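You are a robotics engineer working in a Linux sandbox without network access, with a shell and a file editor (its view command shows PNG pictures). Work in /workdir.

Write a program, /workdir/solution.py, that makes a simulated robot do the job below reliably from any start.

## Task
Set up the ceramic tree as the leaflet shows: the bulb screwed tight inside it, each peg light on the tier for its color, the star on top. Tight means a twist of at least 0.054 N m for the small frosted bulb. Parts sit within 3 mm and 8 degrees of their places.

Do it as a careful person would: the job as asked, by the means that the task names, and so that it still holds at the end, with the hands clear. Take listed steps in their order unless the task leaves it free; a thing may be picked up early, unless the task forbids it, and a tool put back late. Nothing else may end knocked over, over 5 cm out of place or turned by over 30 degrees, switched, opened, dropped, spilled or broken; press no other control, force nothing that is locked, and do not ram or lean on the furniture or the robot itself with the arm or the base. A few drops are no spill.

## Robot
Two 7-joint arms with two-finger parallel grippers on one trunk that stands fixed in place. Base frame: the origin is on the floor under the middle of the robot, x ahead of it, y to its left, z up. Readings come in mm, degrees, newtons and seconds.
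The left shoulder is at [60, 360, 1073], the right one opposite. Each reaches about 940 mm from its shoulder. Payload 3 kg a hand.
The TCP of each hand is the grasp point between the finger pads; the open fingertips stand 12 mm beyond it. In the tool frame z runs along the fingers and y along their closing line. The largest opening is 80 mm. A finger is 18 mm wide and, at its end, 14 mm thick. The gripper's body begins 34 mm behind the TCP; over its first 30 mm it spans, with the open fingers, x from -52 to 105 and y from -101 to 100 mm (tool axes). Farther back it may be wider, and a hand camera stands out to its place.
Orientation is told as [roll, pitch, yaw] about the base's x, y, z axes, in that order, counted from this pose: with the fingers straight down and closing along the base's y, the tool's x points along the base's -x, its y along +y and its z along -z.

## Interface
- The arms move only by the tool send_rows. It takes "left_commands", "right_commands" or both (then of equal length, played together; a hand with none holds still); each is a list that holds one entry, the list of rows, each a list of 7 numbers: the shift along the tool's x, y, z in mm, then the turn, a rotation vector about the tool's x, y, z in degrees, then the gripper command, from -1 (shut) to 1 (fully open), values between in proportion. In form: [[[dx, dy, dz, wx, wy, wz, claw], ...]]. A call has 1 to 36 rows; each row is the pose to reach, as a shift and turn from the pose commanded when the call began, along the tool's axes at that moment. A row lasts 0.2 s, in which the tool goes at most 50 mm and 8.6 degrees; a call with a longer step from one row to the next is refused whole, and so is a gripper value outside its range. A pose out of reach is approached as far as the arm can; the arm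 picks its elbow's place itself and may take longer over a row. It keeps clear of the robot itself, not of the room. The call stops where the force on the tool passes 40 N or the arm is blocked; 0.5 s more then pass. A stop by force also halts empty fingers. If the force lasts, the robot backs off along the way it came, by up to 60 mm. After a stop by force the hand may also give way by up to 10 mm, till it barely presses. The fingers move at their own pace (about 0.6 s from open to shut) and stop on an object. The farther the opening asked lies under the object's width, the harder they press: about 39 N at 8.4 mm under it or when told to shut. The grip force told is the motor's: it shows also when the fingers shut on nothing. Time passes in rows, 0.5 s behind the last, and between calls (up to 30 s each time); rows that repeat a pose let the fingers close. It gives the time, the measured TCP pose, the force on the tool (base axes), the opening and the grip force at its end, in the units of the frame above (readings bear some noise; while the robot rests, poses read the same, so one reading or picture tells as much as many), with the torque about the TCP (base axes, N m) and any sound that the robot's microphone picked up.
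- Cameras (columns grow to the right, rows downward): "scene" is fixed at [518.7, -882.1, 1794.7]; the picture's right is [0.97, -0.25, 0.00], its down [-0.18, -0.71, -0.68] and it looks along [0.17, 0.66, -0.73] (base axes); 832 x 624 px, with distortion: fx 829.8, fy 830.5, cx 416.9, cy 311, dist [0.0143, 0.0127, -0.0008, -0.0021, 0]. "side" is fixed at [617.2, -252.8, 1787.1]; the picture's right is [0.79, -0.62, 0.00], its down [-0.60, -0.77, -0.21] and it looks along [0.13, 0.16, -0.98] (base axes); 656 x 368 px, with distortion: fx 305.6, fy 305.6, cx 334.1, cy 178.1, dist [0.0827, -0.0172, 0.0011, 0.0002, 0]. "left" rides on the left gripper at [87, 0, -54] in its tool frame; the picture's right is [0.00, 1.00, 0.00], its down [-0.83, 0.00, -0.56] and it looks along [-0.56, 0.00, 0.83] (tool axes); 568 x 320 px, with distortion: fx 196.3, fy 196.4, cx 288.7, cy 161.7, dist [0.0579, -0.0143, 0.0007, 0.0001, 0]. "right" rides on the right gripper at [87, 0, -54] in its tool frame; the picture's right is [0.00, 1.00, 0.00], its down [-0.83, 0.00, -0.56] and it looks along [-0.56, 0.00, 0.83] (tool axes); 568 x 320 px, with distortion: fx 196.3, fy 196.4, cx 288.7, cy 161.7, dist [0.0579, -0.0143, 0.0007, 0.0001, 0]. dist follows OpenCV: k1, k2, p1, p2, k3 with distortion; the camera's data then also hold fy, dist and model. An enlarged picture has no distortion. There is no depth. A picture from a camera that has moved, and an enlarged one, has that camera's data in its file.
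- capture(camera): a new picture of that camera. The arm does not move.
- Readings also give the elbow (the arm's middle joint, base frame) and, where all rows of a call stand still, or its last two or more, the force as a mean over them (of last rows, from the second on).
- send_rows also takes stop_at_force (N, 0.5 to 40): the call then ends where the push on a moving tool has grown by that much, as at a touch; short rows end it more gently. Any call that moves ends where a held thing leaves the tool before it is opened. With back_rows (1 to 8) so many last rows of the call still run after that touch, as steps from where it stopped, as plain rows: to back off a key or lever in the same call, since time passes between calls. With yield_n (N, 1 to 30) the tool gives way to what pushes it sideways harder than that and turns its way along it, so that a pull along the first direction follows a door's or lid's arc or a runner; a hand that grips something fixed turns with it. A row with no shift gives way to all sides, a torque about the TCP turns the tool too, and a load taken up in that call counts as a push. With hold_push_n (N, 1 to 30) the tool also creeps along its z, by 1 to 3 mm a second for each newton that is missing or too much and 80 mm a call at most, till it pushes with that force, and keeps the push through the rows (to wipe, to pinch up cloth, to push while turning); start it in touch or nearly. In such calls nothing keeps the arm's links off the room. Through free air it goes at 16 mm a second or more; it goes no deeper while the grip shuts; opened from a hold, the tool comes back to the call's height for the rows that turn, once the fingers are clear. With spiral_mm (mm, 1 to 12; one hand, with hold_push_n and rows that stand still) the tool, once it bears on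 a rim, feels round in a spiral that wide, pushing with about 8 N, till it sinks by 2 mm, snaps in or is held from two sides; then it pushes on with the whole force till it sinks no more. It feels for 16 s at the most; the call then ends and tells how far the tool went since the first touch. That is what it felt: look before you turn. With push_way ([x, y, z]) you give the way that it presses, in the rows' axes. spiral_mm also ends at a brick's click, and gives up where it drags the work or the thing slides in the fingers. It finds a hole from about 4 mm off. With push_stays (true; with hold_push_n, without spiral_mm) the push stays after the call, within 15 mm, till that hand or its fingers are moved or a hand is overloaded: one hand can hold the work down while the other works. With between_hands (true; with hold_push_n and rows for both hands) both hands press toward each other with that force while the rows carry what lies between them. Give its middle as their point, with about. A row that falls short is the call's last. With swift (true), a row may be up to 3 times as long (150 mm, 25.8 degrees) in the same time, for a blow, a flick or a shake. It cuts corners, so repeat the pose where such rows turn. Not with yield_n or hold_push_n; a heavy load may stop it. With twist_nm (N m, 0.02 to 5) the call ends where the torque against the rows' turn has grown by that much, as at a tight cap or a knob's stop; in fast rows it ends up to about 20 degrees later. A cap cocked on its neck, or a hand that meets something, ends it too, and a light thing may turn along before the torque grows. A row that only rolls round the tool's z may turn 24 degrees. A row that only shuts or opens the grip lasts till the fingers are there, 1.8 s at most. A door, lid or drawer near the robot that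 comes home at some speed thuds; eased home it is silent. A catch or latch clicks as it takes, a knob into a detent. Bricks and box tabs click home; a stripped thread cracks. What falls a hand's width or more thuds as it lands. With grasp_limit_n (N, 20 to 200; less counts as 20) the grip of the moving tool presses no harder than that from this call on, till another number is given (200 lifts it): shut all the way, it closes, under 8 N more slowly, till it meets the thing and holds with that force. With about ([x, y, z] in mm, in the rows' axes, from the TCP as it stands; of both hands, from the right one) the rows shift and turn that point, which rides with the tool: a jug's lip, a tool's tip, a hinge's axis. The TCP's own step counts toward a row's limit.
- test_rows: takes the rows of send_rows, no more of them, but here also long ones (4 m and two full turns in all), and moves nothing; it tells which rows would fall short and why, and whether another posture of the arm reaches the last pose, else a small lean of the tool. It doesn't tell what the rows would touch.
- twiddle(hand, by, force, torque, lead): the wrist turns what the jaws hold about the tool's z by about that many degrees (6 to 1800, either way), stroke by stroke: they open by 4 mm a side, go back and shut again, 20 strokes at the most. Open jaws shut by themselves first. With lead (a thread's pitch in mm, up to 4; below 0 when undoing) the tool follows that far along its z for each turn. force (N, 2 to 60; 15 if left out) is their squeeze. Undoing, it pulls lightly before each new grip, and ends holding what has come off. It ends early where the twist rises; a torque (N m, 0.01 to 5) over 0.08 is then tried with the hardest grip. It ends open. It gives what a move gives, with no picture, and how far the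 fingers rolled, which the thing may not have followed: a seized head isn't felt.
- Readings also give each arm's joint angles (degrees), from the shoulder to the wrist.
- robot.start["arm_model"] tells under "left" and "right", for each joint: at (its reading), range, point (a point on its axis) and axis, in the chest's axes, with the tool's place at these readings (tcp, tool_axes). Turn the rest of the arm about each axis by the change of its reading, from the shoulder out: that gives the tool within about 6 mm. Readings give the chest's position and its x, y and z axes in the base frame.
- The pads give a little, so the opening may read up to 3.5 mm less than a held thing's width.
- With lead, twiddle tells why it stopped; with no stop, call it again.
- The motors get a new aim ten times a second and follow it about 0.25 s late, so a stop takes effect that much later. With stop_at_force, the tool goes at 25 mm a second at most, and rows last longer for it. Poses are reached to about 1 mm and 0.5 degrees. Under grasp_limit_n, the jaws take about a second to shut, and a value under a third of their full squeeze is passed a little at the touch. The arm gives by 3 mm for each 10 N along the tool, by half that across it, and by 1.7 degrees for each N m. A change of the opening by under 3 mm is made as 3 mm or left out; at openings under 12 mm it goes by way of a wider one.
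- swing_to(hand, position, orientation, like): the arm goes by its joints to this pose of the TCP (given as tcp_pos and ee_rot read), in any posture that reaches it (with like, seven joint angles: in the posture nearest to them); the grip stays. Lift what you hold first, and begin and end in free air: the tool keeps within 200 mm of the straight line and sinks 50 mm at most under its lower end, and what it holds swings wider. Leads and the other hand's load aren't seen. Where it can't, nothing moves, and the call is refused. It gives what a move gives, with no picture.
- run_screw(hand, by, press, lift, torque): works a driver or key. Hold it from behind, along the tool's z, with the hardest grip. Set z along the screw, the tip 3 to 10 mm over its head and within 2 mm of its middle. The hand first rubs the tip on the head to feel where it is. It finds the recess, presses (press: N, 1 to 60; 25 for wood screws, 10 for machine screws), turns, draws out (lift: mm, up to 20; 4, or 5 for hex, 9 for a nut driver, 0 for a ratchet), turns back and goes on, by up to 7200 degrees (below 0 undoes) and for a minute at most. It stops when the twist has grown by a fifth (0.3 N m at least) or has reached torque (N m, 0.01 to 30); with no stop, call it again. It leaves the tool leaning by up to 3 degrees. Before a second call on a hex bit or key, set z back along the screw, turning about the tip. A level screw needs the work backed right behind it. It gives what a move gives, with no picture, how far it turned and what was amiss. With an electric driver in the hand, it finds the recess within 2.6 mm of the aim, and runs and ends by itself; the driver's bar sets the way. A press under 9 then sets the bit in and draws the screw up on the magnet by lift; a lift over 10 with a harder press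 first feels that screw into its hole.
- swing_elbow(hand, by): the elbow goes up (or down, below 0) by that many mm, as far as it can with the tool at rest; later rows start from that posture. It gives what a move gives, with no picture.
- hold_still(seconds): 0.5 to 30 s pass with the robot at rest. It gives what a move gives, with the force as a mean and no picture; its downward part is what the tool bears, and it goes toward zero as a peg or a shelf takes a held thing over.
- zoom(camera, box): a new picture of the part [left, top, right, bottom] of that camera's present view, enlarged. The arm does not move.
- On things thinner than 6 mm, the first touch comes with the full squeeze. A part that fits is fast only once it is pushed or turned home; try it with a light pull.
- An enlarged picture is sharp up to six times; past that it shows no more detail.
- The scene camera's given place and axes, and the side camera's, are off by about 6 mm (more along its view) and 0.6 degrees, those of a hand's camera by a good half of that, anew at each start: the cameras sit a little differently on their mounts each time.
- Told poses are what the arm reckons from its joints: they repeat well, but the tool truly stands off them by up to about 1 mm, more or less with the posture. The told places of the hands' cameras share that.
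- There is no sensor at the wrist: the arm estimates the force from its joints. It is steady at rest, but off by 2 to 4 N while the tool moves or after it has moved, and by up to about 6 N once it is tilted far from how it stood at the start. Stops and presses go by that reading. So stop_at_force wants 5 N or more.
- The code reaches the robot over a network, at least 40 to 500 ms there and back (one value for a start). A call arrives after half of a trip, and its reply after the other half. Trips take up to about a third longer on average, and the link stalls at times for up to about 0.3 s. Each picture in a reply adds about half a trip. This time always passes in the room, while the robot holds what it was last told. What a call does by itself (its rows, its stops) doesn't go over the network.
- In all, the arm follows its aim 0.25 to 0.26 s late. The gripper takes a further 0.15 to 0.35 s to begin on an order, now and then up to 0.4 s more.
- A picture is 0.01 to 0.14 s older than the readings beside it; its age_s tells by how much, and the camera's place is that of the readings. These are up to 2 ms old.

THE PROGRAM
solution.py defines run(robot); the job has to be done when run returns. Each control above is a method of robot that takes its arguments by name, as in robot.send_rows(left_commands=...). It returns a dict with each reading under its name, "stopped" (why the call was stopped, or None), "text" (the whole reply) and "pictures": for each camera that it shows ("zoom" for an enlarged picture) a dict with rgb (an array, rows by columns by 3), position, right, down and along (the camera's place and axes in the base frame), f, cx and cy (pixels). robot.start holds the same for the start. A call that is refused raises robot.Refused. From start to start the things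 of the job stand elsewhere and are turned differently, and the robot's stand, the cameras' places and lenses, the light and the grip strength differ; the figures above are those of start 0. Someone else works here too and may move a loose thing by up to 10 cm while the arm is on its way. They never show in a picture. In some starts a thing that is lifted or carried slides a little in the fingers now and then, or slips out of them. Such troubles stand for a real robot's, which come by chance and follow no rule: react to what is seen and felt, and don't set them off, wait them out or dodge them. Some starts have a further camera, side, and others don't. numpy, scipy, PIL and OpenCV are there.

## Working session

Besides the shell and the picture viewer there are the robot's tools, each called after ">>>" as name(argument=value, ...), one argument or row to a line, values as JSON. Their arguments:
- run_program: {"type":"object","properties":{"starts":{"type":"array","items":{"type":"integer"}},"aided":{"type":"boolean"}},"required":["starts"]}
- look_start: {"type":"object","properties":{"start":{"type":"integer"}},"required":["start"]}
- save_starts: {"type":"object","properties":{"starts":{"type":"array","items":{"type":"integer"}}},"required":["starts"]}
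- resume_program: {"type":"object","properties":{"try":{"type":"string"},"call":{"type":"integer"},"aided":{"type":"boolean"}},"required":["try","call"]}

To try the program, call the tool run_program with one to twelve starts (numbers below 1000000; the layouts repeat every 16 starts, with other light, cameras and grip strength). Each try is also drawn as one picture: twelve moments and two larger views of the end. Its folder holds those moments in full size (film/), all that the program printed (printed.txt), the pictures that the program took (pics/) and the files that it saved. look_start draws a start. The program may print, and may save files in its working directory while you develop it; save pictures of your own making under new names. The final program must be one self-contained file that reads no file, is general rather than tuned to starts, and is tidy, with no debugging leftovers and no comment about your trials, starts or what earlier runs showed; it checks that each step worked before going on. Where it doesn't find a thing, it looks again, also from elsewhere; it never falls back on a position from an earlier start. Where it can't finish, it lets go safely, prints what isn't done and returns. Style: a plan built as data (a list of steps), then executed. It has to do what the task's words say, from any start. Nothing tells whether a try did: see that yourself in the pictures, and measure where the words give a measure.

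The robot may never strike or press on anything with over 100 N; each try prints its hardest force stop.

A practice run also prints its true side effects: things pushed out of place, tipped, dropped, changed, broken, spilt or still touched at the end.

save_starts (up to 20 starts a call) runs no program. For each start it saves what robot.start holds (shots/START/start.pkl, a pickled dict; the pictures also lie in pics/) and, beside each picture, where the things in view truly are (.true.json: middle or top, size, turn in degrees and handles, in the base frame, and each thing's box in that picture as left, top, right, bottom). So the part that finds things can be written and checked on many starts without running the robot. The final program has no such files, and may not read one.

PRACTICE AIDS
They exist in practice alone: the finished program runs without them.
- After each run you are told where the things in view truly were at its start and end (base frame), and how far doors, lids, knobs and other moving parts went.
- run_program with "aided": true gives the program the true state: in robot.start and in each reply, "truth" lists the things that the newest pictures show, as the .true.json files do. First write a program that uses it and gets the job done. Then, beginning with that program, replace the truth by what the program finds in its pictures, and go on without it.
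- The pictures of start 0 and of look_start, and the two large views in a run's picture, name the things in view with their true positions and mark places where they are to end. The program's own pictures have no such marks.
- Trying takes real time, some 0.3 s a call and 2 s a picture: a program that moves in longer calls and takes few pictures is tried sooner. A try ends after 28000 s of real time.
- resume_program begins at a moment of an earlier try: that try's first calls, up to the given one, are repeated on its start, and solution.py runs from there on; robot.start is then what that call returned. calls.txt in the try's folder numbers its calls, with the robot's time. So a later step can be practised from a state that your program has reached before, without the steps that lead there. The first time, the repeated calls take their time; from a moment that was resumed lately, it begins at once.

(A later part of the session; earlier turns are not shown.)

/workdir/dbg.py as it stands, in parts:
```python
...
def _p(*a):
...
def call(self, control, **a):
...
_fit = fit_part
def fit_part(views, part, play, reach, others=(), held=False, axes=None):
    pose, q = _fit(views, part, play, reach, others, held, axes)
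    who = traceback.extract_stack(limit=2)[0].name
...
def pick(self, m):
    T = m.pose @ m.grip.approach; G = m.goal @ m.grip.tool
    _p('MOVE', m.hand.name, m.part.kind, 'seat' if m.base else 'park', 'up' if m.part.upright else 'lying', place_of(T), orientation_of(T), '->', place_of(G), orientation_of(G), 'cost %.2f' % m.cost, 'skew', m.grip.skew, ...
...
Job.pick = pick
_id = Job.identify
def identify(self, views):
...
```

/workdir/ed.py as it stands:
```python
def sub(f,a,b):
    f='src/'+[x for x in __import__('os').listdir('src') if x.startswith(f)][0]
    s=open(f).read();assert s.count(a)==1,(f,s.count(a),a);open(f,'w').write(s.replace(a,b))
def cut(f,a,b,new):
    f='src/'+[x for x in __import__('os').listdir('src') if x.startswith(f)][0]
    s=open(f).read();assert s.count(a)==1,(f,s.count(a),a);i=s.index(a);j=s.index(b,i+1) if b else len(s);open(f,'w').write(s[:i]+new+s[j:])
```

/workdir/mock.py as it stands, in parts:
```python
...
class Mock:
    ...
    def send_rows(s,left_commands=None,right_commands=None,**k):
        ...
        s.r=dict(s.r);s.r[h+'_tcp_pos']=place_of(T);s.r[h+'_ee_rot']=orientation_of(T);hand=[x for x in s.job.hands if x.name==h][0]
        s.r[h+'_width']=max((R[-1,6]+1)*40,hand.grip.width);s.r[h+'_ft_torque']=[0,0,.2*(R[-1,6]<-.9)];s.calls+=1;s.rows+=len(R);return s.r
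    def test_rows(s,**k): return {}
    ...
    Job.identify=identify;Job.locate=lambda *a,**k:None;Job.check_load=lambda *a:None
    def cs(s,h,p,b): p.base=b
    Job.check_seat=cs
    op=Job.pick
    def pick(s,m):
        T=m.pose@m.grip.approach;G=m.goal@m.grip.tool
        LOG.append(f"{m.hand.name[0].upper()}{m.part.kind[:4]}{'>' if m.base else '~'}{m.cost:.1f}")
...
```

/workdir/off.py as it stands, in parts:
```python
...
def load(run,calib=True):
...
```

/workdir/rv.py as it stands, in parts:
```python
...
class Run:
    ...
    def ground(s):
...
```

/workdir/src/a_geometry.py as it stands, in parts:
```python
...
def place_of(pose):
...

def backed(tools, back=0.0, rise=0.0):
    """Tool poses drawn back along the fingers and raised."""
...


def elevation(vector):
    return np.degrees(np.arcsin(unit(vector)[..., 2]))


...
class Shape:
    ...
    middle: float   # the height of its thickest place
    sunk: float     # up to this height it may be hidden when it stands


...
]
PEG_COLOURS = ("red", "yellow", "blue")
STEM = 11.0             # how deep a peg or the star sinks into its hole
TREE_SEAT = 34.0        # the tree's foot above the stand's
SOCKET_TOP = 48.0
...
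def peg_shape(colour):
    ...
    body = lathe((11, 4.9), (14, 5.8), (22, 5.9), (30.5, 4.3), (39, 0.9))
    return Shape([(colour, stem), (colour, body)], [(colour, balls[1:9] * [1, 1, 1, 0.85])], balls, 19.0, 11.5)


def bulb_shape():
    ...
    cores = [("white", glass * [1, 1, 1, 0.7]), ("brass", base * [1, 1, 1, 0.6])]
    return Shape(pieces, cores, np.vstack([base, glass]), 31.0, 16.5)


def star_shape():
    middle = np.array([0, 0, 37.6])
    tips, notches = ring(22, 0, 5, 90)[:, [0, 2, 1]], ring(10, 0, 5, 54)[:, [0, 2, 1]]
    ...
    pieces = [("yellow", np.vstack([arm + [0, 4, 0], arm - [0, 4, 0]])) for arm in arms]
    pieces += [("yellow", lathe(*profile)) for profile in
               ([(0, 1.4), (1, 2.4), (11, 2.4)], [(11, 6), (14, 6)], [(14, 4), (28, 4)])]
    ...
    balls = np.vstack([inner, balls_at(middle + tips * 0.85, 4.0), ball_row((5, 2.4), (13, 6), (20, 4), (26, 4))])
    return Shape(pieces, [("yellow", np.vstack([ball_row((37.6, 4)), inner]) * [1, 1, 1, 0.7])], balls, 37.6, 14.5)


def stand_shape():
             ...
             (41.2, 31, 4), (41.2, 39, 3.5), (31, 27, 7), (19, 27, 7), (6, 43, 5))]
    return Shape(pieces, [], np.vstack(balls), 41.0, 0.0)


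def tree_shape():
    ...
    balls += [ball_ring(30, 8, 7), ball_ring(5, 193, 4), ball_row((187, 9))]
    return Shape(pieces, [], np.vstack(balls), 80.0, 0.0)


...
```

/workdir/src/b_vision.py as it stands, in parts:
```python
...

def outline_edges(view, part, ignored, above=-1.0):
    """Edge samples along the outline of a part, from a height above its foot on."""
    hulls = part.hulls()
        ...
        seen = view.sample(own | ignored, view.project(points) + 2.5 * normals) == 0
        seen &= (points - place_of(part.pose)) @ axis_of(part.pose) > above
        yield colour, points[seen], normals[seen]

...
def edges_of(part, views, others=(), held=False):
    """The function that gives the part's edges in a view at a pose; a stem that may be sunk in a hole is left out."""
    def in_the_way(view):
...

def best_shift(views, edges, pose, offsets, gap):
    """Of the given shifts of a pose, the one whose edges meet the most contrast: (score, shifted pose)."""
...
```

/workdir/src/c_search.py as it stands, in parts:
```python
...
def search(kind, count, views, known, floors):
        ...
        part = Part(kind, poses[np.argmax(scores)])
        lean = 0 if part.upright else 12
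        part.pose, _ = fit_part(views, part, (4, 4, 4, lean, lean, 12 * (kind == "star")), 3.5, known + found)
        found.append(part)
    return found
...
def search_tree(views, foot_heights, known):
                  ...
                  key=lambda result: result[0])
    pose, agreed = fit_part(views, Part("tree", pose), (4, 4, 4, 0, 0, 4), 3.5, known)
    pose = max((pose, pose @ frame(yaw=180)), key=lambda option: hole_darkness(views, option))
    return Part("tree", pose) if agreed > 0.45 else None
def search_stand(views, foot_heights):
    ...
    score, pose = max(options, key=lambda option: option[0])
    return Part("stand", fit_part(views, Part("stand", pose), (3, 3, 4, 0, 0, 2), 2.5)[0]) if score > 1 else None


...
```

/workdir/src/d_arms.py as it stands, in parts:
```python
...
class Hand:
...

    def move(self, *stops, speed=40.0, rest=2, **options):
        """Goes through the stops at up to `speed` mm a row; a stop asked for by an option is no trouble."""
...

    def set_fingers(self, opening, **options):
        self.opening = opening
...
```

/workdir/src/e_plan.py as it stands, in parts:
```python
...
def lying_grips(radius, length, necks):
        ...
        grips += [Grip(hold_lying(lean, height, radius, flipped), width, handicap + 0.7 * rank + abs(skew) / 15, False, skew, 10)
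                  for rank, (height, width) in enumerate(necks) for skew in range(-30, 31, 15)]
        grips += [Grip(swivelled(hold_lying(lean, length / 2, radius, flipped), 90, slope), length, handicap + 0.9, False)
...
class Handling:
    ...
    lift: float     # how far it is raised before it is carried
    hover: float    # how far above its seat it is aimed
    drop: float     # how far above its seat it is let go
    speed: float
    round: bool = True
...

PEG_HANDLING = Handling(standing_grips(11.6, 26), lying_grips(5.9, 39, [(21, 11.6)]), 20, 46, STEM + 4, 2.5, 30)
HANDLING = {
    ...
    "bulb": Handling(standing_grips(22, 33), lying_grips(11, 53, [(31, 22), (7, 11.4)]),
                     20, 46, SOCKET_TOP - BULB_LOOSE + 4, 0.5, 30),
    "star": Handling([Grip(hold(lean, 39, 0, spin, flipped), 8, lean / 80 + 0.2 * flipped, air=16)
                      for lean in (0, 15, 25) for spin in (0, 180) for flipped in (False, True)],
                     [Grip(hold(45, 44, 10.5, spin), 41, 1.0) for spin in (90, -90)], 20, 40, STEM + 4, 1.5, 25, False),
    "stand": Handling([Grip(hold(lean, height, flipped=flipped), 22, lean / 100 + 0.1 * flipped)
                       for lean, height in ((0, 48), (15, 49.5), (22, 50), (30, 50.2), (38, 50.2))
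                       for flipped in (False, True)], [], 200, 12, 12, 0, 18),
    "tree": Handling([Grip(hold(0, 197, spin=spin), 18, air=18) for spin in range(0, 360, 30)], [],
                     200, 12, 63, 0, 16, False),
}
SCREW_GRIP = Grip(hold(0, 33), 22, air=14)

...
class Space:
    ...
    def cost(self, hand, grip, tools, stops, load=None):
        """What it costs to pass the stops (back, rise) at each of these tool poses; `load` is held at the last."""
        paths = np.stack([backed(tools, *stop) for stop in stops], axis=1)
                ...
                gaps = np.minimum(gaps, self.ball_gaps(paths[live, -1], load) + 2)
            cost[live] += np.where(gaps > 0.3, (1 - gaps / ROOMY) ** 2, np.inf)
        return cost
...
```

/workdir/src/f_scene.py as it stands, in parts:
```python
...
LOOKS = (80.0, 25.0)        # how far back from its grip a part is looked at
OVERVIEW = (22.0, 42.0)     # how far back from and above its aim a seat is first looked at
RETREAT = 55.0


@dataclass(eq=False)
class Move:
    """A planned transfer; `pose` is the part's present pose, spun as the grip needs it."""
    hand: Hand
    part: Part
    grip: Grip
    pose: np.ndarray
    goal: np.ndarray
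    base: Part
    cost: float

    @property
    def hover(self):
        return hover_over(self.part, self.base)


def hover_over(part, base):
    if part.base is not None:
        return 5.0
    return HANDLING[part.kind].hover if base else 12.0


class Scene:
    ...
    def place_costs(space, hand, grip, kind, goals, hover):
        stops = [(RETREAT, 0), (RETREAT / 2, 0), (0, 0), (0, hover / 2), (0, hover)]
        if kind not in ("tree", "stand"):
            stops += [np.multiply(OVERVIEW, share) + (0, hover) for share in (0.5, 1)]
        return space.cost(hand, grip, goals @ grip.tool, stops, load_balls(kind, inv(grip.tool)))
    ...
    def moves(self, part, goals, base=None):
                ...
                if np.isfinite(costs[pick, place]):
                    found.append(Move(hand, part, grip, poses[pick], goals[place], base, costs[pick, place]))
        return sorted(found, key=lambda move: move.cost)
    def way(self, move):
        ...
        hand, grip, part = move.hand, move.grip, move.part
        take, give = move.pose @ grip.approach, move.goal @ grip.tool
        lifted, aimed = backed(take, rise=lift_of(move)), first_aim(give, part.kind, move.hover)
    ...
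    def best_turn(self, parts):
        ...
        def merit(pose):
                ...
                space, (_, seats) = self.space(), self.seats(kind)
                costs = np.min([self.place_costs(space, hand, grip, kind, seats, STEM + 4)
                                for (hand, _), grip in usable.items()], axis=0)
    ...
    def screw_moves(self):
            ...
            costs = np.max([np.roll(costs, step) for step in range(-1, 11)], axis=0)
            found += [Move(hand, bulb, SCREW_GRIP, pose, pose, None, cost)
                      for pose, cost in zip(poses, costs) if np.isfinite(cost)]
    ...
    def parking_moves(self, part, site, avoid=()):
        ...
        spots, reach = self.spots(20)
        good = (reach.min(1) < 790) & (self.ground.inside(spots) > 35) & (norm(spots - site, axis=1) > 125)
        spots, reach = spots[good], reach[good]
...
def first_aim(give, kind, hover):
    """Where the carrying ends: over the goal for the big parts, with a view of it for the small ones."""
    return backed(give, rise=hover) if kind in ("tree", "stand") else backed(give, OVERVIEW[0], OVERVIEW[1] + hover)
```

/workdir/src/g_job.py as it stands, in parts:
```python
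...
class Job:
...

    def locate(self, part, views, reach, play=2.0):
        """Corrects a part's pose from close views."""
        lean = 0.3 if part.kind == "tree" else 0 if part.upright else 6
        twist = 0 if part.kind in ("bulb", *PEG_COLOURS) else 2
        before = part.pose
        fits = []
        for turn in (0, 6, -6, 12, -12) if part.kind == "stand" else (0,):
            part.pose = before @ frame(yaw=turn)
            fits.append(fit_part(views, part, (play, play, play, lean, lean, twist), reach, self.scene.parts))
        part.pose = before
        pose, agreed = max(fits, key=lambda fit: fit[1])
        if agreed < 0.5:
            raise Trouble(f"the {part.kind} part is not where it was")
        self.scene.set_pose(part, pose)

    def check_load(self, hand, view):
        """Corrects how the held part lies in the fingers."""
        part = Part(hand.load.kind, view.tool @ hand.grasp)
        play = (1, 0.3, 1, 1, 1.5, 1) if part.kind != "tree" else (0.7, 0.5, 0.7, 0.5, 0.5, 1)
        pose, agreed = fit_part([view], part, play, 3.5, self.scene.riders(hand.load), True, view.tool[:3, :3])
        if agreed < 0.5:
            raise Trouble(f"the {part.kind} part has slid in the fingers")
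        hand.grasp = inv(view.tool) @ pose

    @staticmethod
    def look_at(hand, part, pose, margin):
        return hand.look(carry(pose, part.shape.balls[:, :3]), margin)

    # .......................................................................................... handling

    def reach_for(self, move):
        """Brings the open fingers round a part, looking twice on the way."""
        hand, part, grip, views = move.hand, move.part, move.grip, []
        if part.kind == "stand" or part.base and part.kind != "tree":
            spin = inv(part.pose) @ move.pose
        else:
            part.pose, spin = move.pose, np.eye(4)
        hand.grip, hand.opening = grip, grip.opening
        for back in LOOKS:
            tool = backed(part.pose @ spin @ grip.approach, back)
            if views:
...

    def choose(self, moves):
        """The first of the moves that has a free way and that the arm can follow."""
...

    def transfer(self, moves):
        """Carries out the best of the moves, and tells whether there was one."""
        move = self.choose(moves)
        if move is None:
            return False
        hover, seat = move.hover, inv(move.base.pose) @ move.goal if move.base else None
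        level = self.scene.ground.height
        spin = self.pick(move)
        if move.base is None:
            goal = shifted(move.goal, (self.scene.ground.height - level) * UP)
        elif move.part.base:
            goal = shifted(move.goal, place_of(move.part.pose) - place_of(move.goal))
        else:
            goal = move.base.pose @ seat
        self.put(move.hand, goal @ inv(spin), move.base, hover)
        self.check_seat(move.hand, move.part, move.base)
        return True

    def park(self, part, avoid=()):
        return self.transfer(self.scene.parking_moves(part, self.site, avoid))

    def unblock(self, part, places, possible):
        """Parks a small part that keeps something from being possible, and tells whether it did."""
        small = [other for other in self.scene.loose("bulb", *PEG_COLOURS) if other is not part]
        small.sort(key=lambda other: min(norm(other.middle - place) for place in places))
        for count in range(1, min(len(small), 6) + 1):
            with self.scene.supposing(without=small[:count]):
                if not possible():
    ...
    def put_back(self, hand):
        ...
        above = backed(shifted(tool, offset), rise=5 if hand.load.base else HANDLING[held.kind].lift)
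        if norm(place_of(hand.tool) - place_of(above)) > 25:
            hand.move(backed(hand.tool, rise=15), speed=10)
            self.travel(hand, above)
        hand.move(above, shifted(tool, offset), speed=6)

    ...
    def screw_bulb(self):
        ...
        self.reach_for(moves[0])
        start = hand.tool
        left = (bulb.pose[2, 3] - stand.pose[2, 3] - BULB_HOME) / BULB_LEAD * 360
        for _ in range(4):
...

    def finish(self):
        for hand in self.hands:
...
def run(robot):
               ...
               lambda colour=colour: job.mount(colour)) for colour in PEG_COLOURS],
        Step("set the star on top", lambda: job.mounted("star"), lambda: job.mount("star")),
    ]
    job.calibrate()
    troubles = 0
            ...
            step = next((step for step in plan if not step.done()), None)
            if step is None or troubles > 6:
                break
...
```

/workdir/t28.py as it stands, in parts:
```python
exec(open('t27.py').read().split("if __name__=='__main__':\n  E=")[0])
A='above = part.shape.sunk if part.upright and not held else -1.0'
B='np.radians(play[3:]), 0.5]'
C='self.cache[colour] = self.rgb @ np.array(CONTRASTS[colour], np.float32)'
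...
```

```bash
cd /workdir && python - <<'EOF'
from ed import *
# ---- geometry
cut('a','def backed(','def elevation','''def backed(tools, back=0.0, rise=0.0, out=0.0):
    """Tool poses drawn back along the fingers, raised, and drawn out by the level part of a way along the fingers."""
    return shifted(tools, rise * UP - axis_of(tools) * [back + out, back + out, back])


''')
cut('a','    middle = np.array([0, 0, 37.6])','    pieces += [("yellow", lathe(*profile))','''    middle, side = 37.2 * UP, np.array([0, 1, 0])
    tips, notches = ring(21, 0, 5, 90)[:, [0, 2, 1]], ring(10, 0, 5, 54)[:, [0, 2, 1]]
    pieces = []
    for k, tip in enumerate(tips):
        arm = np.array([tip, tip * 0.93, notches[k], notches[(k + 1) % 5], [0, 0, 0]])
        half = np.outer([3.2, 3.75, 3.75, 3.75, 3.75], side)
        pieces.append(("yellow", middle + np.vstack([arm + half, arm - half])))
''')
sub('a','ball_row((37.6, 4)), inner]) * [1, 1, 1, 0.7])], balls, 37.6, 14.5)','ball_row((37.2, 4)), inner]) * [1, 1, 1, 0.7])], balls, 37.2)')
sub('a','''    sunk: float     # up to this height it may be hidden when it stands
''','')
sub('a','balls, 19.0, 11.5)','balls, 19.0)');sub('a','31.0, 16.5)','31.0)');sub('a','41.0, 0.0)','41.0)');sub('a','80.0, 0.0)','80.0)')
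# ---- vision
sub('b','''def outline_edges(view, part, ignored, above=-1.0):
    """Edge samples along the outline of a part, from a height above its foot on."""''','''def outline_edges(view, part, ignored):
    """Edge samples along the outline of a part, but for the stem of one that is set in."""''')
sub('b','''        seen &= (points - place_of(part.pose)) @ axis_of(part.pose) > above
''','''        if part.base:
            seen &= (points - place_of(part.pose)) @ axis_of(part.pose) > STEM - 0.5
''')
sub('b','''    above = part.shape.sunk if part.upright and not held else -1.0
    return lambda view, pose: outline_edges(view, Part(part.kind, pose), ignored[view], above)''','''    return lambda view, pose: outline_edges(view, Part(part.kind, pose, part.base), ignored[view])''')
sub('b','''"""The function that gives the part's edges in a view at a pose; a stem that may be sunk in a hole is left out."""''','''"""The function that gives the part's edges in a view at a pose."""''')
cut('b','def fit_part(','def best_shift','''def fit_part(views, part, tries, others=(), held=False):
    """The part's pose as the pictures show it, and how well they agree.

    Each try is (turn of the guess about its axis, play, reach, handicap).  The play is along the part's own axes,
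    for a held part along the tool's.
    """
    edges, fits = edges_of(part, views, others, held), []
    axes = (views[0].tool if held else part.pose)[:3, :3]
    for turn, play, reach, handicap in tries:
        pose, agreed = fit_edges(views, edges, part.pose @ frame(yaw=turn), part.middle, np.array(play, float), reach, axes)
        fits.append((agreed - handicap, pose, agreed))
    return max(fits, key=lambda fit: fit[0])[1:]


def resting_tries(part, play, reach):
    """The tries for a part that rests on something and is known to within about `play` mm."""
    if part.kind == "stand":
        return [(turn, (play, play, play, 0, 0, 2), reach, abs(turn) / 200) for turn in (0, 6, -6, 12, -12)]
    if part.kind == "tree":
        return [(0, (play, play, play, lean, lean, play), reach, handicap) for lean, handicap in ((0.2, 0), (3, 0.1))]
    twist = 2 * play * (part.kind == "star")
    leans = ((0, 0), (10, 0.15)) if part.upright else ((3 * play, 0),)
    return [(0, (play, play, play, lean, lean, twist), reach, handicap) for lean, handicap in leans]


''')
# ---- search
sub('c','''        lean = 0 if part.upright else 12
        part.pose, _ = fit_part(views, part, (4, 4, 4, lean, lean, 12 * (kind == "star")), 3.5, known + found)
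''','''        part.pose, _ = fit_part(views, part, resting_tries(part, 4, 3.5), known + found)
''')
sub('c','''    pose, agreed = fit_part(views, Part("tree", pose), (4, 4, 4, 0, 0, 4), 3.5, known)
''','''    tree = Part("tree", pose)
    pose, agreed = fit_part(views, tree, resting_tries(tree, 4, 3.5), known)
''')
sub('c','''    return Part("stand", fit_part(views, Part("stand", pose), (3, 3, 4, 0, 0, 2), 2.5)[0]) if score > 1 else None
''','''    stand = Part("stand", pose)
    stand.pose, _ = fit_part(views, stand, resting_tries(stand, 3, 2.5))
    return stand if score > 1 else None
''')
# ---- arms
cut('d','    def move(self','    def set_fingers','''    def miss(self, tool):
        return norm(place_of(self.tool) - place_of(tool))

    def move(self, *stops, speed=40.0, exact=False):
        """Goes through the stops at up to `speed` mm a row; if `exact`, it makes up for what it missed the last by."""
        poses = [*self.path([self.tool, *stops], speed, 8.0), stops[-1], stops[-1]]
        while poses:
            rows = self.rows(poses[:36])
            rows = rows[np.cumsum(norm(rows[:, 3:6], axis=1) > 170) == 0]
            stopped = self.send(rows)["stopped"]
            if self.load and self.width < 3:
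                raise Trouble(f"the {self.load.kind} part slipped out of the fingers")
            if stopped or self.miss(poses[len(rows) - 1]) > 12 or norm(self.reading("contact_force")) > 22:
                raise Trouble(f"the {self.name} arm was held up")
            poses = poses[len(rows):]
        if exact and self.miss(stops[-1]) > 0.6:
            self.send(self.rows([stops[-1]] * 2))

''')
# ---- plan
sub('e','''    hover: float    # how far above its seat it is aimed
    drop: float     # how far above its seat it is let go
''','''    heights: tuple  # how far above its seat it is aimed, is checked for having gone in, and is let go
''')
sub('e','20, 46, STEM + 4, 2.5, 30)','20, 46, (15, 7, 2), 30)')
sub('e','20, 46, SOCKET_TOP - BULB_LOOSE + 4, 0.5, 30)','20, 46, (10, 2, 0.5), 30)')
sub('e','20, 40, STEM + 4, 1.5, 25, False)','20, 40, (15, 7, 1.5), 25, False)')
sub('e','[], 200, 12, 12, 0, 18)','[], 200, 12, (12, 0, 0), 18)')
sub('e','200, 12, 63, 0, 16, False)','200, 12, (63, 4, 0), 16, False)')
sub('e','SCREW_GRIP = Grip(hold(0, 33), 22, air=14)','SCREW_GRIP = Grip(hold(0, 35), 22, air=14)')
sub('e','''"""What it costs to pass the stops (back, rise) at each''','''"""What it costs to pass the stops (back, rise, out) at each''')
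sub('e','''np.where(gaps > 0.3, (1 - gaps / ROOMY) ** 2, np.inf)''','''np.where(gaps > 0.3, (1 - gaps / ROOMY) ** 2 + 2 * np.exp(-gaps.clip(0) / 1.2), np.inf)''')
sub('e','for skew in range(-30, 31, 15)]','for skew in range(-60, 61, 15)]')
sub('f','''OVERVIEW = (22.0, 42.0)     # how far back from and above its aim a seat is first looked at
''','''LEAD_IN = [(0, 0, 32), (5, 26, 32), (10, 52, 32)]     # the way back from over a seat to where it is first looked at
''')
sub('f','return HANDLING[part.kind].hover if base else 12.0','return HANDLING[part.kind].heights[0] if base else 12.0')
sub('f','''            stops += [np.multiply(OVERVIEW, share) + (0, hover) for share in (0.5, 1)]''','''            stops += [np.add(stop, (0, hover, 0)) for stop in LEAD_IN]''')
sub('f','''    return backed(give, rise=hover) if kind in ("tree", "stand") else backed(give, OVERVIEW[0], OVERVIEW[1] + hover)''','''    over = backed(give, rise=hover)
    return over if kind in ("tree", "stand") else backed(over, *LEAD_IN[-1])''')
sub('f','kind, seats, STEM + 4)','kind, seats, HANDLING[kind].heights[0])')
sub('f','(self.ground.inside(spots) > 35)','(self.ground.inside(spots) > (35 if part.upright else 60))')
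# ---- job
cut('g','    def locate(self','    def choose(self','''    def locate(self, part, views, reach, play=2.0):
        """Corrects a part's pose from close views."""
        pose, agreed = fit_part(views, part, resting_tries(part, play, reach), self.scene.parts)
        if agreed < 0.5:
            raise Trouble(f"the {part.kind} part is not where it was")
        self.scene.set_pose(part, pose)

    def check_load(self, hand, view):
        """Corrects how the held part lies in the fingers."""
        part = Part(hand.load.kind, view.tool @ hand.grasp)
        firm = (0.7, 0.5, 0.7, 0.5, 0.5, 1) if part.kind in BIG_PARTS else (1, 0.3, 1, 1, 1, 1)
        tries = [(0, firm, 3.0, 0), (0, (4, 0.5, 4, 2, 8, 2), 8.0, 0.12)]
        pose, agreed = fit_part([view], part, tries, self.scene.riders(hand.load), held=True)
        if agreed < 0.45:
            raise Trouble(f"the {part.kind} part has slid in the fingers")
        hand.grasp = inv(view.tool) @ pose

    @staticmethod
    def look_at(hand, part, margin):
        pose = hand.tool @ hand.grasp if part is hand.load else part.pose
        return hand.look(carry(pose, part.shape.balls[:, :3]), margin)

    @staticmethod
    def look_at_seat(hand, seat):
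        """A picture of the held part and of what lies round its seat."""
        held = Part(hand.load.kind, hand.tool @ hand.grasp)
        return hand.look(np.vstack([carry(seat, ring(25, STEM, 6)), *held.hulls()]), 6)

    def peek(self, hand, part, tools):
        """Corrects a part's pose from the first of these tool poses at which there is room."""
        costs = self.scene.space().cost(hand, hand.grip, np.array(tools), [(0, 0)])
        self.travel(hand, tools[np.argmax(costs < costs.min() + 0.3)])
        self.locate(part, [self.look_at(hand, part, 8)], 5.0)

    # .......................................................................................... handling

    def reach_for(self, move):
        """Brings the open fingers round a part, looking twice on the way."""
        hand, part, views = move.hand, move.part, []
        hand.grip, hand.opening = move.grip, move.grip.opening
        self.travel(hand, backed(move.take, LOOKS[0]))
        for back, reach, speed in ((LOOKS[1], 5.0, 25), (0, 2.5, 10)):
            views.append(self.look_at(hand, part, 8))
            self.locate(part, views, reach)
            hand.move(backed(move.take, back), speed=speed, exact=not back)

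    def pick(self, move):
        hand, part, grip, scene = move.hand, move.part, move.grip, self.scene
        self.reach_for(move)
        hand.set_fingers(0, grasp_limit_n=HANDLING[part.kind].force)
        if not grip.width - 3.5 < hand.width < grip.width + 3 + abs(grip.skew) / 8:
            raise Trouble(f"the fingers missed the {part.kind} part")
        if abs(part.lowest() - scene.ground.height) < 4.4 and part.upright:
            scene.level(0.7 * scene.ground.height + 0.3 * part.lowest())
        hand.load, hand.source = part, (hand.tool, part.pose)
        hand.grasp = inv(move.spin @ grip.tool) if grip.skew else inv(hand.tool) @ part.pose
        hand.move(backed(hand.tool, rise=lift_of(move)), speed=10)

    def bring_over(self, hand, goal, hover):
        """Carries the held part to where its goal is in sight, and sees how it lies in the fingers."""
        self.travel(hand, first_aim(goal @ inv(hand.grasp), hand.load.kind, hover))
        self.check_load(hand, self.look_at(hand, hand.load, 8))

    @staticmethod
    def hold_over(hand, goal, height, speed, lead_in=False, exact=False):
        """Brings the held part to this height above its goal."""
        over = backed(goal @ inv(hand.grasp), rise=height)
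        way = [backed(over, *LEAD_IN[0])] if lead_in and hand.load.kind not in BIG_PARTS else []
        hand.move(*way, over, speed=speed, exact=exact)

    def set_down(self, hand, goal, hover):
        """Sets the held part on the table, or the tree on its stand."""
        self.bring_over(hand, goal, hover)
        self.hold_over(hand, goal, hover, 20, lead_in=True, exact=True)
        self.hold_over(hand, goal, -0.3, 6 if hover > 20 else 3)
        if hand.miss(goal @ inv(hand.grasp)) > 4:
            raise Trouble(f"the {hand.load.kind} part did not go all the way down")
        self.let_go(hand, goal)

    def insert(self, hand, base, seat):
        """Aims the held part at its hole by sight, feels its way in, and lets it go; `seat` is in the base's frame."""
        hover, probe, drop = HANDLING[hand.load.kind].heights
        self.bring_over(hand, base.pose @ seat, hover)
        views = [self.look_at_seat(hand, base.pose @ seat)]
        self.locate(base, views, 4.0, 1.5)
        self.hold_over(hand, base.pose @ seat, hover, 20, lead_in=True)
        ahead = unit((place_of(hand.tool) - views[0].eye) * [1, 1, 0])
        for nudge in (0, -1.8, 1.8, -3.5, 3.5):
            view = self.look_at_seat(hand, base.pose @ seat)
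            self.check_load(hand, view)
            self.locate(base, [*views, view], 2.5, 1.0)
            goal = shifted(base.pose @ seat, nudge * ahead)
            self.hold_over(hand, goal, hover, 10)
            self.hold_over(hand, goal, probe, 3)
            if self.height_over(hand, base, seat) < probe + 2:
                self.hold_over(hand, goal, drop, 3)
                self.let_go(hand, base.pose @ seat)
                return
            self.hold_over(hand, goal, hover, 5)
            views = []
        raise Trouble(f"the {hand.load.kind} part does not go into its hole")

    def height_over(self, hand, base, seat):
        """How far the held part is above its seat, though the base may have given way under it."""
        view = self.look_at_seat(hand, base.pose @ seat)
        self.check_load(hand, view)
        pose = base.pose
        if base.kind == "tree":
            pose, _ = fit_part([view], base, [(0, (1.5, 1.5, 1.5, 3, 3, 1), 4.0, 0)], self.scene.parts)
        return (inv(pose @ seat) @ hand.tool @ hand.grasp)[2, 3]

    def let_go(self, hand, pose):
        self.scene.set_pose(hand.load, pose)
        hand.load = None
        hand.set_fingers(hand.grip.opening)
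        hand.move(backed(hand.tool, RETREAT), speed=20)

    def rests_well(self, view, part):
        """Whether the picture shows the part where it is thought to be."""
        lean = 0.6 if part.kind in BIG_PARTS else 3
        pose, agreed = fit_part([view], part, [(0, (1, 1, 2, lean, lean, 2), 3.0, 0)], self.scene.parts)
        error = inv(part.pose) @ pose
        return agreed > 0.5 and norm(place_of(error)) < 4 and tilt_of(error) < 7

''')
cut('g','    def transfer(self','    def park(self','''    def transfer(self, moves):
        """Carries out the best of the moves, and tells whether there was one."""
        move, scene = self.choose(moves), self.scene
        if move is None:
            return False
        hand, part, base, hover, level = move.hand, move.part, move.base, move.hover, scene.ground.height
        goal = move.goal @ inv(move.spin)
        seat = inv(base.pose) @ goal if base else None
        if part.kind == "tree" and part.base is None:
            self.peek(hand, base, [backed(move.goal @ move.grip.tool, rise=rise) for rise in range(-100, 61, 40)])
        self.pick(move)
        if base is None:
            self.set_down(hand, shifted(goal, (scene.ground.height - level) * UP), hover)
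        elif part.kind == "tree":
            self.set_down(hand, frame(place_of(part.pose if part.base else base.pose @ seat), yaw=yaw_of(goal)), hover)
        else:
            self.insert(hand, base, seat)
        part.base = base
        view = self.look_at(hand, part, 12)
        if not self.rests_well(view, part):
            part.base = base if part.kind == "bulb" else None
            raise Trouble(f"the {part.kind} part does not rest where it was put")
        if part.kind in BIG_PARTS:
            self.locate(part, [view], 3.0)
        return True

''')
sub('g','''        if norm(place_of(hand.tool) - place_of(above)) > 25:
            hand.move(backed(hand.tool, rise=15), speed=10)
            self.travel(hand, above)
''','''        if hand.miss(above) > 25:
            hand.send(hand.rows([backed(hand.tool, 2 * step, 3 * step) for step in range(1, 6)]))
            self.travel(hand, above)
''')
cut('g','        start = hand.tool\n        left','    def finish(self','''        start, excess = moves[0].take, bulb.pose[2, 3] - scene.ground.height - BULB_HOME
        left = min(excess + 1.5, BULB_LOOSE - BULB_HOME) / BULB_LEAD * 360
        for _ in range(3):
            if left > 100:
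                left -= abs(hand.call("twiddle", hand=hand.name, by=float(left), force=12, lead=BULB_LEAD)["fingers rolled"])
                hand.move(shifted(start, (place_of(hand.tool) - place_of(start)) * UP), exact=True)
        tight = any(self.tighten(hand, backed(start, excess)) > 1.3 * BULB_TWIST for _ in range(6))
        scene.set_pose(bulb, stand.pose @ frame(BULB_HOME * UP))
        views = []
        for back in reversed(LOOKS):
            hand.move(backed(hand.tool, rise=start[2, 3] + back - hand.tool[2, 3]), speed=25)
            views.append(self.look_at(hand, stand, 8))
        self.locate(stand, views, 4.0)
        self.locate(bulb, views, 6.0, 3.0)
        if not tight or bulb.pose[2, 3] - stand.pose[2, 3] > BULB_HOME + 3:
            raise Trouble("the bulb is not tight yet")
        self.tight = True

    @staticmethod
    def tighten(hand, start):
        """Turns the bulb on, at most till the lightly shut fingers slip, and gives the twist that they had on it."""
        hand.move(start, exact=True)
        hand.set_fingers(0, grasp_limit_n=22)
        hand.send([[0, 0, 0, 0, 0, turn, -1] for turn in range(5, 121, 5)], hold_push_n=7)
        twist = hand.reading("ft_torque")[2]
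        hand.set_fingers(SCREW_GRIP.opening)
        return twist - hand.reading("ft_torque")[2]

    def inspect(self):
        """Looks the finished tree over from both sides."""
        scene, views = self.scene, []
        tree = scene.one("tree")
        for hand in self.hands:
            self.make_way_for(hand)
            for x, y, yaw in ((-60, 0, 0), (0, 90, -70)):
                tool = tool_frame(place_of(tree.pose) + [x, y * hand.side, 320], (0, 0, yaw * hand.side))
                if np.isfinite(hand.strain(tool)):
                    self.travel(hand, tool)
                    views.append(hand.look(np.vstack(hulls_of([tree, *scene.riders(tree)])), 10))
        doubtful = []
        for view in views:
            self.locate(tree, [view], 5.0)
            doubtful.append({part for part in scene.riders(tree) if not self.rests_well(view, part)})
        amiss = set.intersection(*doubtful) if doubtful else ()
        for part in amiss:
            part.base = None
        if amiss:
            raise Trouble("not every part is seen in its seat")
        self.inspected = True

''')
sub('g','backed(start, excess))','backed(start, -excess))')
sub('g','''job.mount("star")),
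''','''job.mount("star")),
        Step("look the tree over", lambda: job.inspected, job.inspect),
''')
sub('g','troubles > 6','troubles > 12')
cut('f','@dataclass(eq=False)\nclass Move','def hover_over','''@dataclass(eq=False)
class Move:
    """A planned transfer; `spin` turns the part's frame as the grip needs it, and `goal` is for that frame."""
    hand: Hand
    part: Part
    grip: Grip
    spin: np.ndarray
    goal: np.ndarray
    base: Part
    cost: float

    @property
    def take(self):
        return self.part.pose @ self.spin @ self.grip.approach

    @property
    def hover(self):
        return hover_over(self.part, self.base)


''')
sub('f','found.append(Move(hand, part, grip, poses[pick], goals[place], base, costs[pick, place]))','found.append(Move(hand, part, grip, inv(part.pose) @ poses[pick], goals[place], base, costs[pick, place]))')
sub('f','take, give = move.pose @ grip.approach, move.goal @ grip.tool','take, give = move.take, move.goal @ grip.tool')
sub('f','Move(hand, bulb, SCREW_GRIP, pose, pose, None, cost)','Move(hand, bulb, SCREW_GRIP, inv(bulb.pose) @ pose, pose, None, cost)')
sub('f','if kind not in ("tree", "stand"):','if kind not in BIG_PARTS:')
sub('f','over if kind in ("tree", "stand")','over if kind in BIG_PARTS')
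sub('a','PEG_COLOURS = ("red", "yellow", "blue")\n','PEG_COLOURS = ("red", "yellow", "blue")\nBIG_PARTS = ("stand", "tree")\n')
EOF
python - <<'EOF'
s=open('dbg.py').read()
s=s.replace('''def fit_part(views, part, play, reach, others=(), held=False, axes=None):
    pose, q = _fit(views, part, play, reach, others, held, axes)''','''def fit_part(views, part, tries, others=(), held=False):
    pose, q = _fit(views, part, tries, others, held)''').replace('m.pose @ m.grip.approach','m.take')
s=s.replace('_id = Job.identify','''_move = Hand.move
def move(self, *stops, **k):
    _move(self, *stops, **k)
    if self.miss(stops[-1]) > 1.0: _p('      miss', place_of(self.tool) - place_of(stops[-1]))
Hand.move = move
def _logged(name):
    f = getattr(Job, name)
    def g(*a):
        r = f(*a[1:]) if name == 'tighten' else f(*a); _p('  ', name.upper(), '%.3f' % r); return r
    setattr(Job, name, g)
_logged('height_over'); _logged('tighten')
_id = Job.identify''')
open('dbg.py','w').write(s)
s=open('mock.py').read()
s=s.replace('''    def cs(s,h,p,b): p.base=b
    Job.check_seat=cs
''','''    Job.rests_well=lambda *a:True;Job.height_over=lambda *a:0
    class V: eye=np.zeros(3)
    Hand.zoom=lambda s,box:V
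''').replace('m.pose@m.grip.approach','m.take').replace("s.r[h+'_ft_torque']=","s.r[h+'_contact_force']=[0,0,0];s.r[h+'_ft_torque']=")
open('mock.py','w').write(s)
EOF
python mock.py 1,8,2,9,11,13,14; for n in 4 5; do python - $n <<'EOF'
import sys
exec(open('m2.py').read().split("if __name__=='__main__':\n    s=")[0])
s=scene(int(sys.argv[1]))
for p in s.parts:
    if p.middle[0]>860 and p.kind in PEG_COLOURS:
        print(p.kind,p.middle,p.upright,s.ground.far_end,len(list(s.holds(p,False))));P=equal_poses(p);sp=s.space(p)
        for lean in(25,35,45,55,62):
          g=Grip(hold(lean,26,5,flipped=True),11.6)
          for h in s.hands:
            T=P@g.tool;st=np.array([h.strain(backed(T,*x)) for x in[(80,0),(0,0),(0,46)]]).max(0);w,e=h.joints(T);span=norm(w-h.shoulder,axis=1);k=np.argmin(span+1000*(np.abs(h.roll(T))>=152))
            print(' ',lean,h.name,'minspan',span.min().round(),'with roll ok',span[k].round(),h.roll(T)[k].round(),st[k].round(2),sp.arm_gaps(h,g,T[k:k+1]))
EOF
done
```

```text
1 OK site [640.  20. 752.] t5 calls 301 rows 2787 Lred~0.1 Rblue~0.7 Ryell~1.6 Rblue~1.7 Rstan~0.2 Lbulb>3.0 Ltree>0.0 Rred>0.4 Lred>0.6 Rred>1.7 Rred>0.7 Rtree>0.2 Rred>0.5 Lyell>0.6 Ryell>1.3 Ryell>2.9 Ltree>0.1 Ryell>0.5 Rblue>1.1 Rtree>0.4 Rblue>1.3 Rblue>1.0 Lstar>0.1
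8 OK site [710.    0.  748.6] t4 calls 283 rows 2572 Lred~0.3 Lblue~0.2 Rstan~1.0 Lbulb~4.4 Rbulb>2.2 Ltree>0.0 Rred>1.3 Lred>0.8 Rred>0.8 Lred>1.0 Rtree>0.2 Rred>1.6 Ryell>2.3 Ryell>1.8 Ryell>1.3 Lyell>1.0 Rblue>1.1 Lblue>1.0 Rtree>0.2 Rblue>2.0 Lstar>0.3
2 FAIL site [750.1  90.  750.3] t16 calls 1221 rows 6753 Lyell~3.6 Lstan~1.0 Lbulb~4.4 Lbulb>2.5 Ltree>0.0 Rred>1.7 Rred>0.6 Lred>2.1 Ltree>0.3 Rred>0.8 Rred>0.6 Ryell>1.6 Lyell>0.4 Ryell>1.7 Ltree>0.2 Ltree>0.1 Ltree>0.1 Ltree>0.1 Ltree>0.1 Ltree>0.1 Ltree>0.1 Ltree>0.1 Ltree>0.1 Ltree>0.1 Ltree>0.1 Ltree>0.1 Ltree>0.1 Ltree>0.1 Ltree>0.1 Ltree>0.1 Ltree>0.1 Ltree>0.1 Ltree>0.1 Ltree>0.1 Ltree>0.1 Ltree>0.1 Ltree>0.1 Ltree>0.1 Ltree>0.1 Ltree>0.1 Ltree>0.1 Ltree>0.1 Ltree>0.1 Ltree>0.1 Ltree>0.1 Ltree>0.1 Ltree>0.1 Ltree>0.1 Ltree>0.1 Ltree>0.1 Ltree>0.1 Ltree>0.1 Ltree>0.1 Ltree>0.1 Ltree>0.1 Ltree>0.1 Ltree>0.1 Ltree>0.1 Ltree>0.1 Ltree>0.1 Ltree>0.1 Ltree>0.1 Ltree>0.1 Ltree>0.1 Ltree>0.1 Ltree>0.1 Ltree>0.1 Ltree>0.1 Ltree>0.1 Ltree>0.1 Ltree>0.1 Ltree>0.1 Ltree>0.1 Ltree>0.1 Ltree>0.1 Ltree>0.1 Ltree>0.1 Ltree>0.1 Ltree>0.1 Ltree>0.1 Ltree>0.1 Ltree>0.1 Ltree>0.1 Ltree>0.1 Ltree>0.1 Ltree>0.1 Ltree>0.1 Ltree>0.1 Ltree>0.1 Ltree>0.1 Ltree>0.1 Ltree>0.1 Ltree>0.1 Ltree>0.1 Ltree>0.1 Ltree>0.1 Ltree>0.1 Ltree>0.1 Ltree>0.1 Ltree>0.1 Ltree>0.1 Ltree>0.1 Ltree>0.1 Ltree>0.1 Ltree>0.1 Ltree>0.1 Ltree>0.1 Ltree>0.1 Ltree>0.1 Ltree>0.1 Ltree>0.1 Ltree>0.1 Ltree>0.1 Ltree>0.1 Ltree>0.1 Ltree>0.1 Ltree>0.1
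9 OK site [629.8 -10.  749.1] t25 calls 289 rows 2598 Ryell~0.3 Rblue~0.0 Rstan~0.6 Lbulb~2.9 Lbulb>2.2 Ltree>0.0 Rred>0.5 Rred>0.8 Rred>1.6 Rred>1.4 Rred~5.8 Ltree>0.2 Rred>3.4 Ryell>0.5 Ryell>1.0 Ryell>2.2 Ltree>0.2 Ryell>1.3 Rblue>0.9 Lblue>1.0 Rblue>1.9 Lstar>0.0
11 OK site [770.   90.  751.4] t4 calls 290 rows 2572 Lbulb~3.0 Lstan~0.5 Rred~0.0 Rbulb>2.2 Ltree>0.4 Rred>1.9 Rred>0.9 Lred>1.5 Ltree>1.1 Lred>0.4 Rred>1.0 Ryell>1.4 Ryell>1.2 Ltree>1.4 Ryell>1.6 Ryell>0.8 Rblue>1.4 Ltree>0.9 Rblue>1.5 Ltree>1.1 Rblue>1.6 Lstar>0.6
13 OK site [770.1  80.  750.4] t4 calls 288 rows 2482 Ryell~0.1 Lstan~0.4 Lbulb~3.9 Rblue~0.0 Rbulb>2.3 Ltree>0.5 Rred>0.6 Lred>0.7 Lred>2.1 Ltree>1.3 Rred>0.4 Rred>0.7 Ryell>0.8 Lyell>0.6 Ryell>3.0 Ltree>1.3 Ryell>2.1 Rblue>1.0 Lblue>1.0 Ltree>1.2 Rblue>2.5 Lstar>0.6
14 OK site [739.8  60.  749.7] t4 calls 311 rows 2816 Rred~0.1 Lred~0.1 Lyell~0.1 Rred~2.4 Lyell~0.7 Lstan~0.7 Lbulb>3.0 Ltree>0.0 Rred>2.0 Rred>0.6 Lred>1.4 Lred>1.8 Ltree>0.2 Rred>0.4 Ryell>1.1 Ryell>1.4 Lyell>1.0 Ltree>0.3 Lyell>0.5 Rblue>1.2 Rblue>1.4 Ltree>0.5 Rblue>1.6 Rstar>0.2
red [ 925.9 -136.4  769.4] True 955.8713250616204 0
  25 left minspan 839.0 with roll ok 839.0 -135.0 inf [-16.6]
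  25 right minspan 737.0 with roll ok 737.0 136.0 inf [-21.7]
  35 left minspan 822.0 with roll ok 822.0 -135.0 inf [-2.6]
  35 right minspan 721.0 with roll ok 721.0 136.0 inf [-1.6]
  45 left minspan 813.0 with roll ok 813.0 -135.0 inf [1.8]
  45 right minspan 713.0 with roll ok 713.0 136.0 inf [-8.4]
  55 left minspan 812.0 with roll ok 812.0 -120.0 inf [-12.2]
  55 right minspan 713.0 with roll ok 713.0 151.0 inf [-21.7]
  62 left minspan 813.0 with roll ok 813.0 -150.0 inf [-25.7]
  62 right minspan 714.0 with roll ok 714.0 151.0 inf [-17.1]
red [870.1 -45.2 770. ] True 914.0650332676804 1
  25 left minspan 748.0 with roll ok 748.0 -138.0 inf [-2.6]
  25 right minspan 713.0 with roll ok 713.0 129.0 inf [-7.8]
  35 left minspan 732.0 with roll ok 732.0 -138.0 inf [2.3]
  35 right minspan 697.0 with roll ok 697.0 129.0 0.96 [0.1]
  45 left minspan 724.0 with roll ok 724.0 -138.0 inf [0.2]
  45 right minspan 689.0 with roll ok 689.0 129.0 0.87 [-1.4]
  55 left minspan 724.0 with roll ok 724.0 -123.0 inf [-26.5]
  55 right minspan 689.0 with roll ok 689.0 114.0 0.83 [-11.5]
  62 left minspan 724.0 with roll ok 724.0 -108.0 inf [-11.5]
  62 right minspan 689.0 with roll ok 689.0 114.0 inf [-11.5]
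red [884.1 -75.2 770. ] True 914.0650332676804 0
  25 left minspan 774.0 with roll ok 774.0 -137.0 inf [-16.6]
  25 right minspan 715.0 with roll ok 715.0 131.0 inf [-21.7]
  35 left minspan 757.0 with roll ok 757.0 -137.0 inf [-2.6]
  35 right minspan 699.0 with roll ok 699.0 131.0 1.06 [-3.6]
  45 left minspan 749.0 with roll ok 749.0 -137.0 inf [-3.6]
  45 right minspan 692.0 with roll ok 692.0 131.0 0.96 [-3.4]
  55 left minspan 748.0 with roll ok 749.0 -122.0 inf [-11.5]
  55 right minspan 692.0 with roll ok 692.0 116.0 0.92 [-11.5]
  62 left minspan 749.0 with roll ok 750.0 -107.0 inf [-11.5]
  62 right minspan 692.0 with roll ok 692.0 116.0 inf [-14.2]
```

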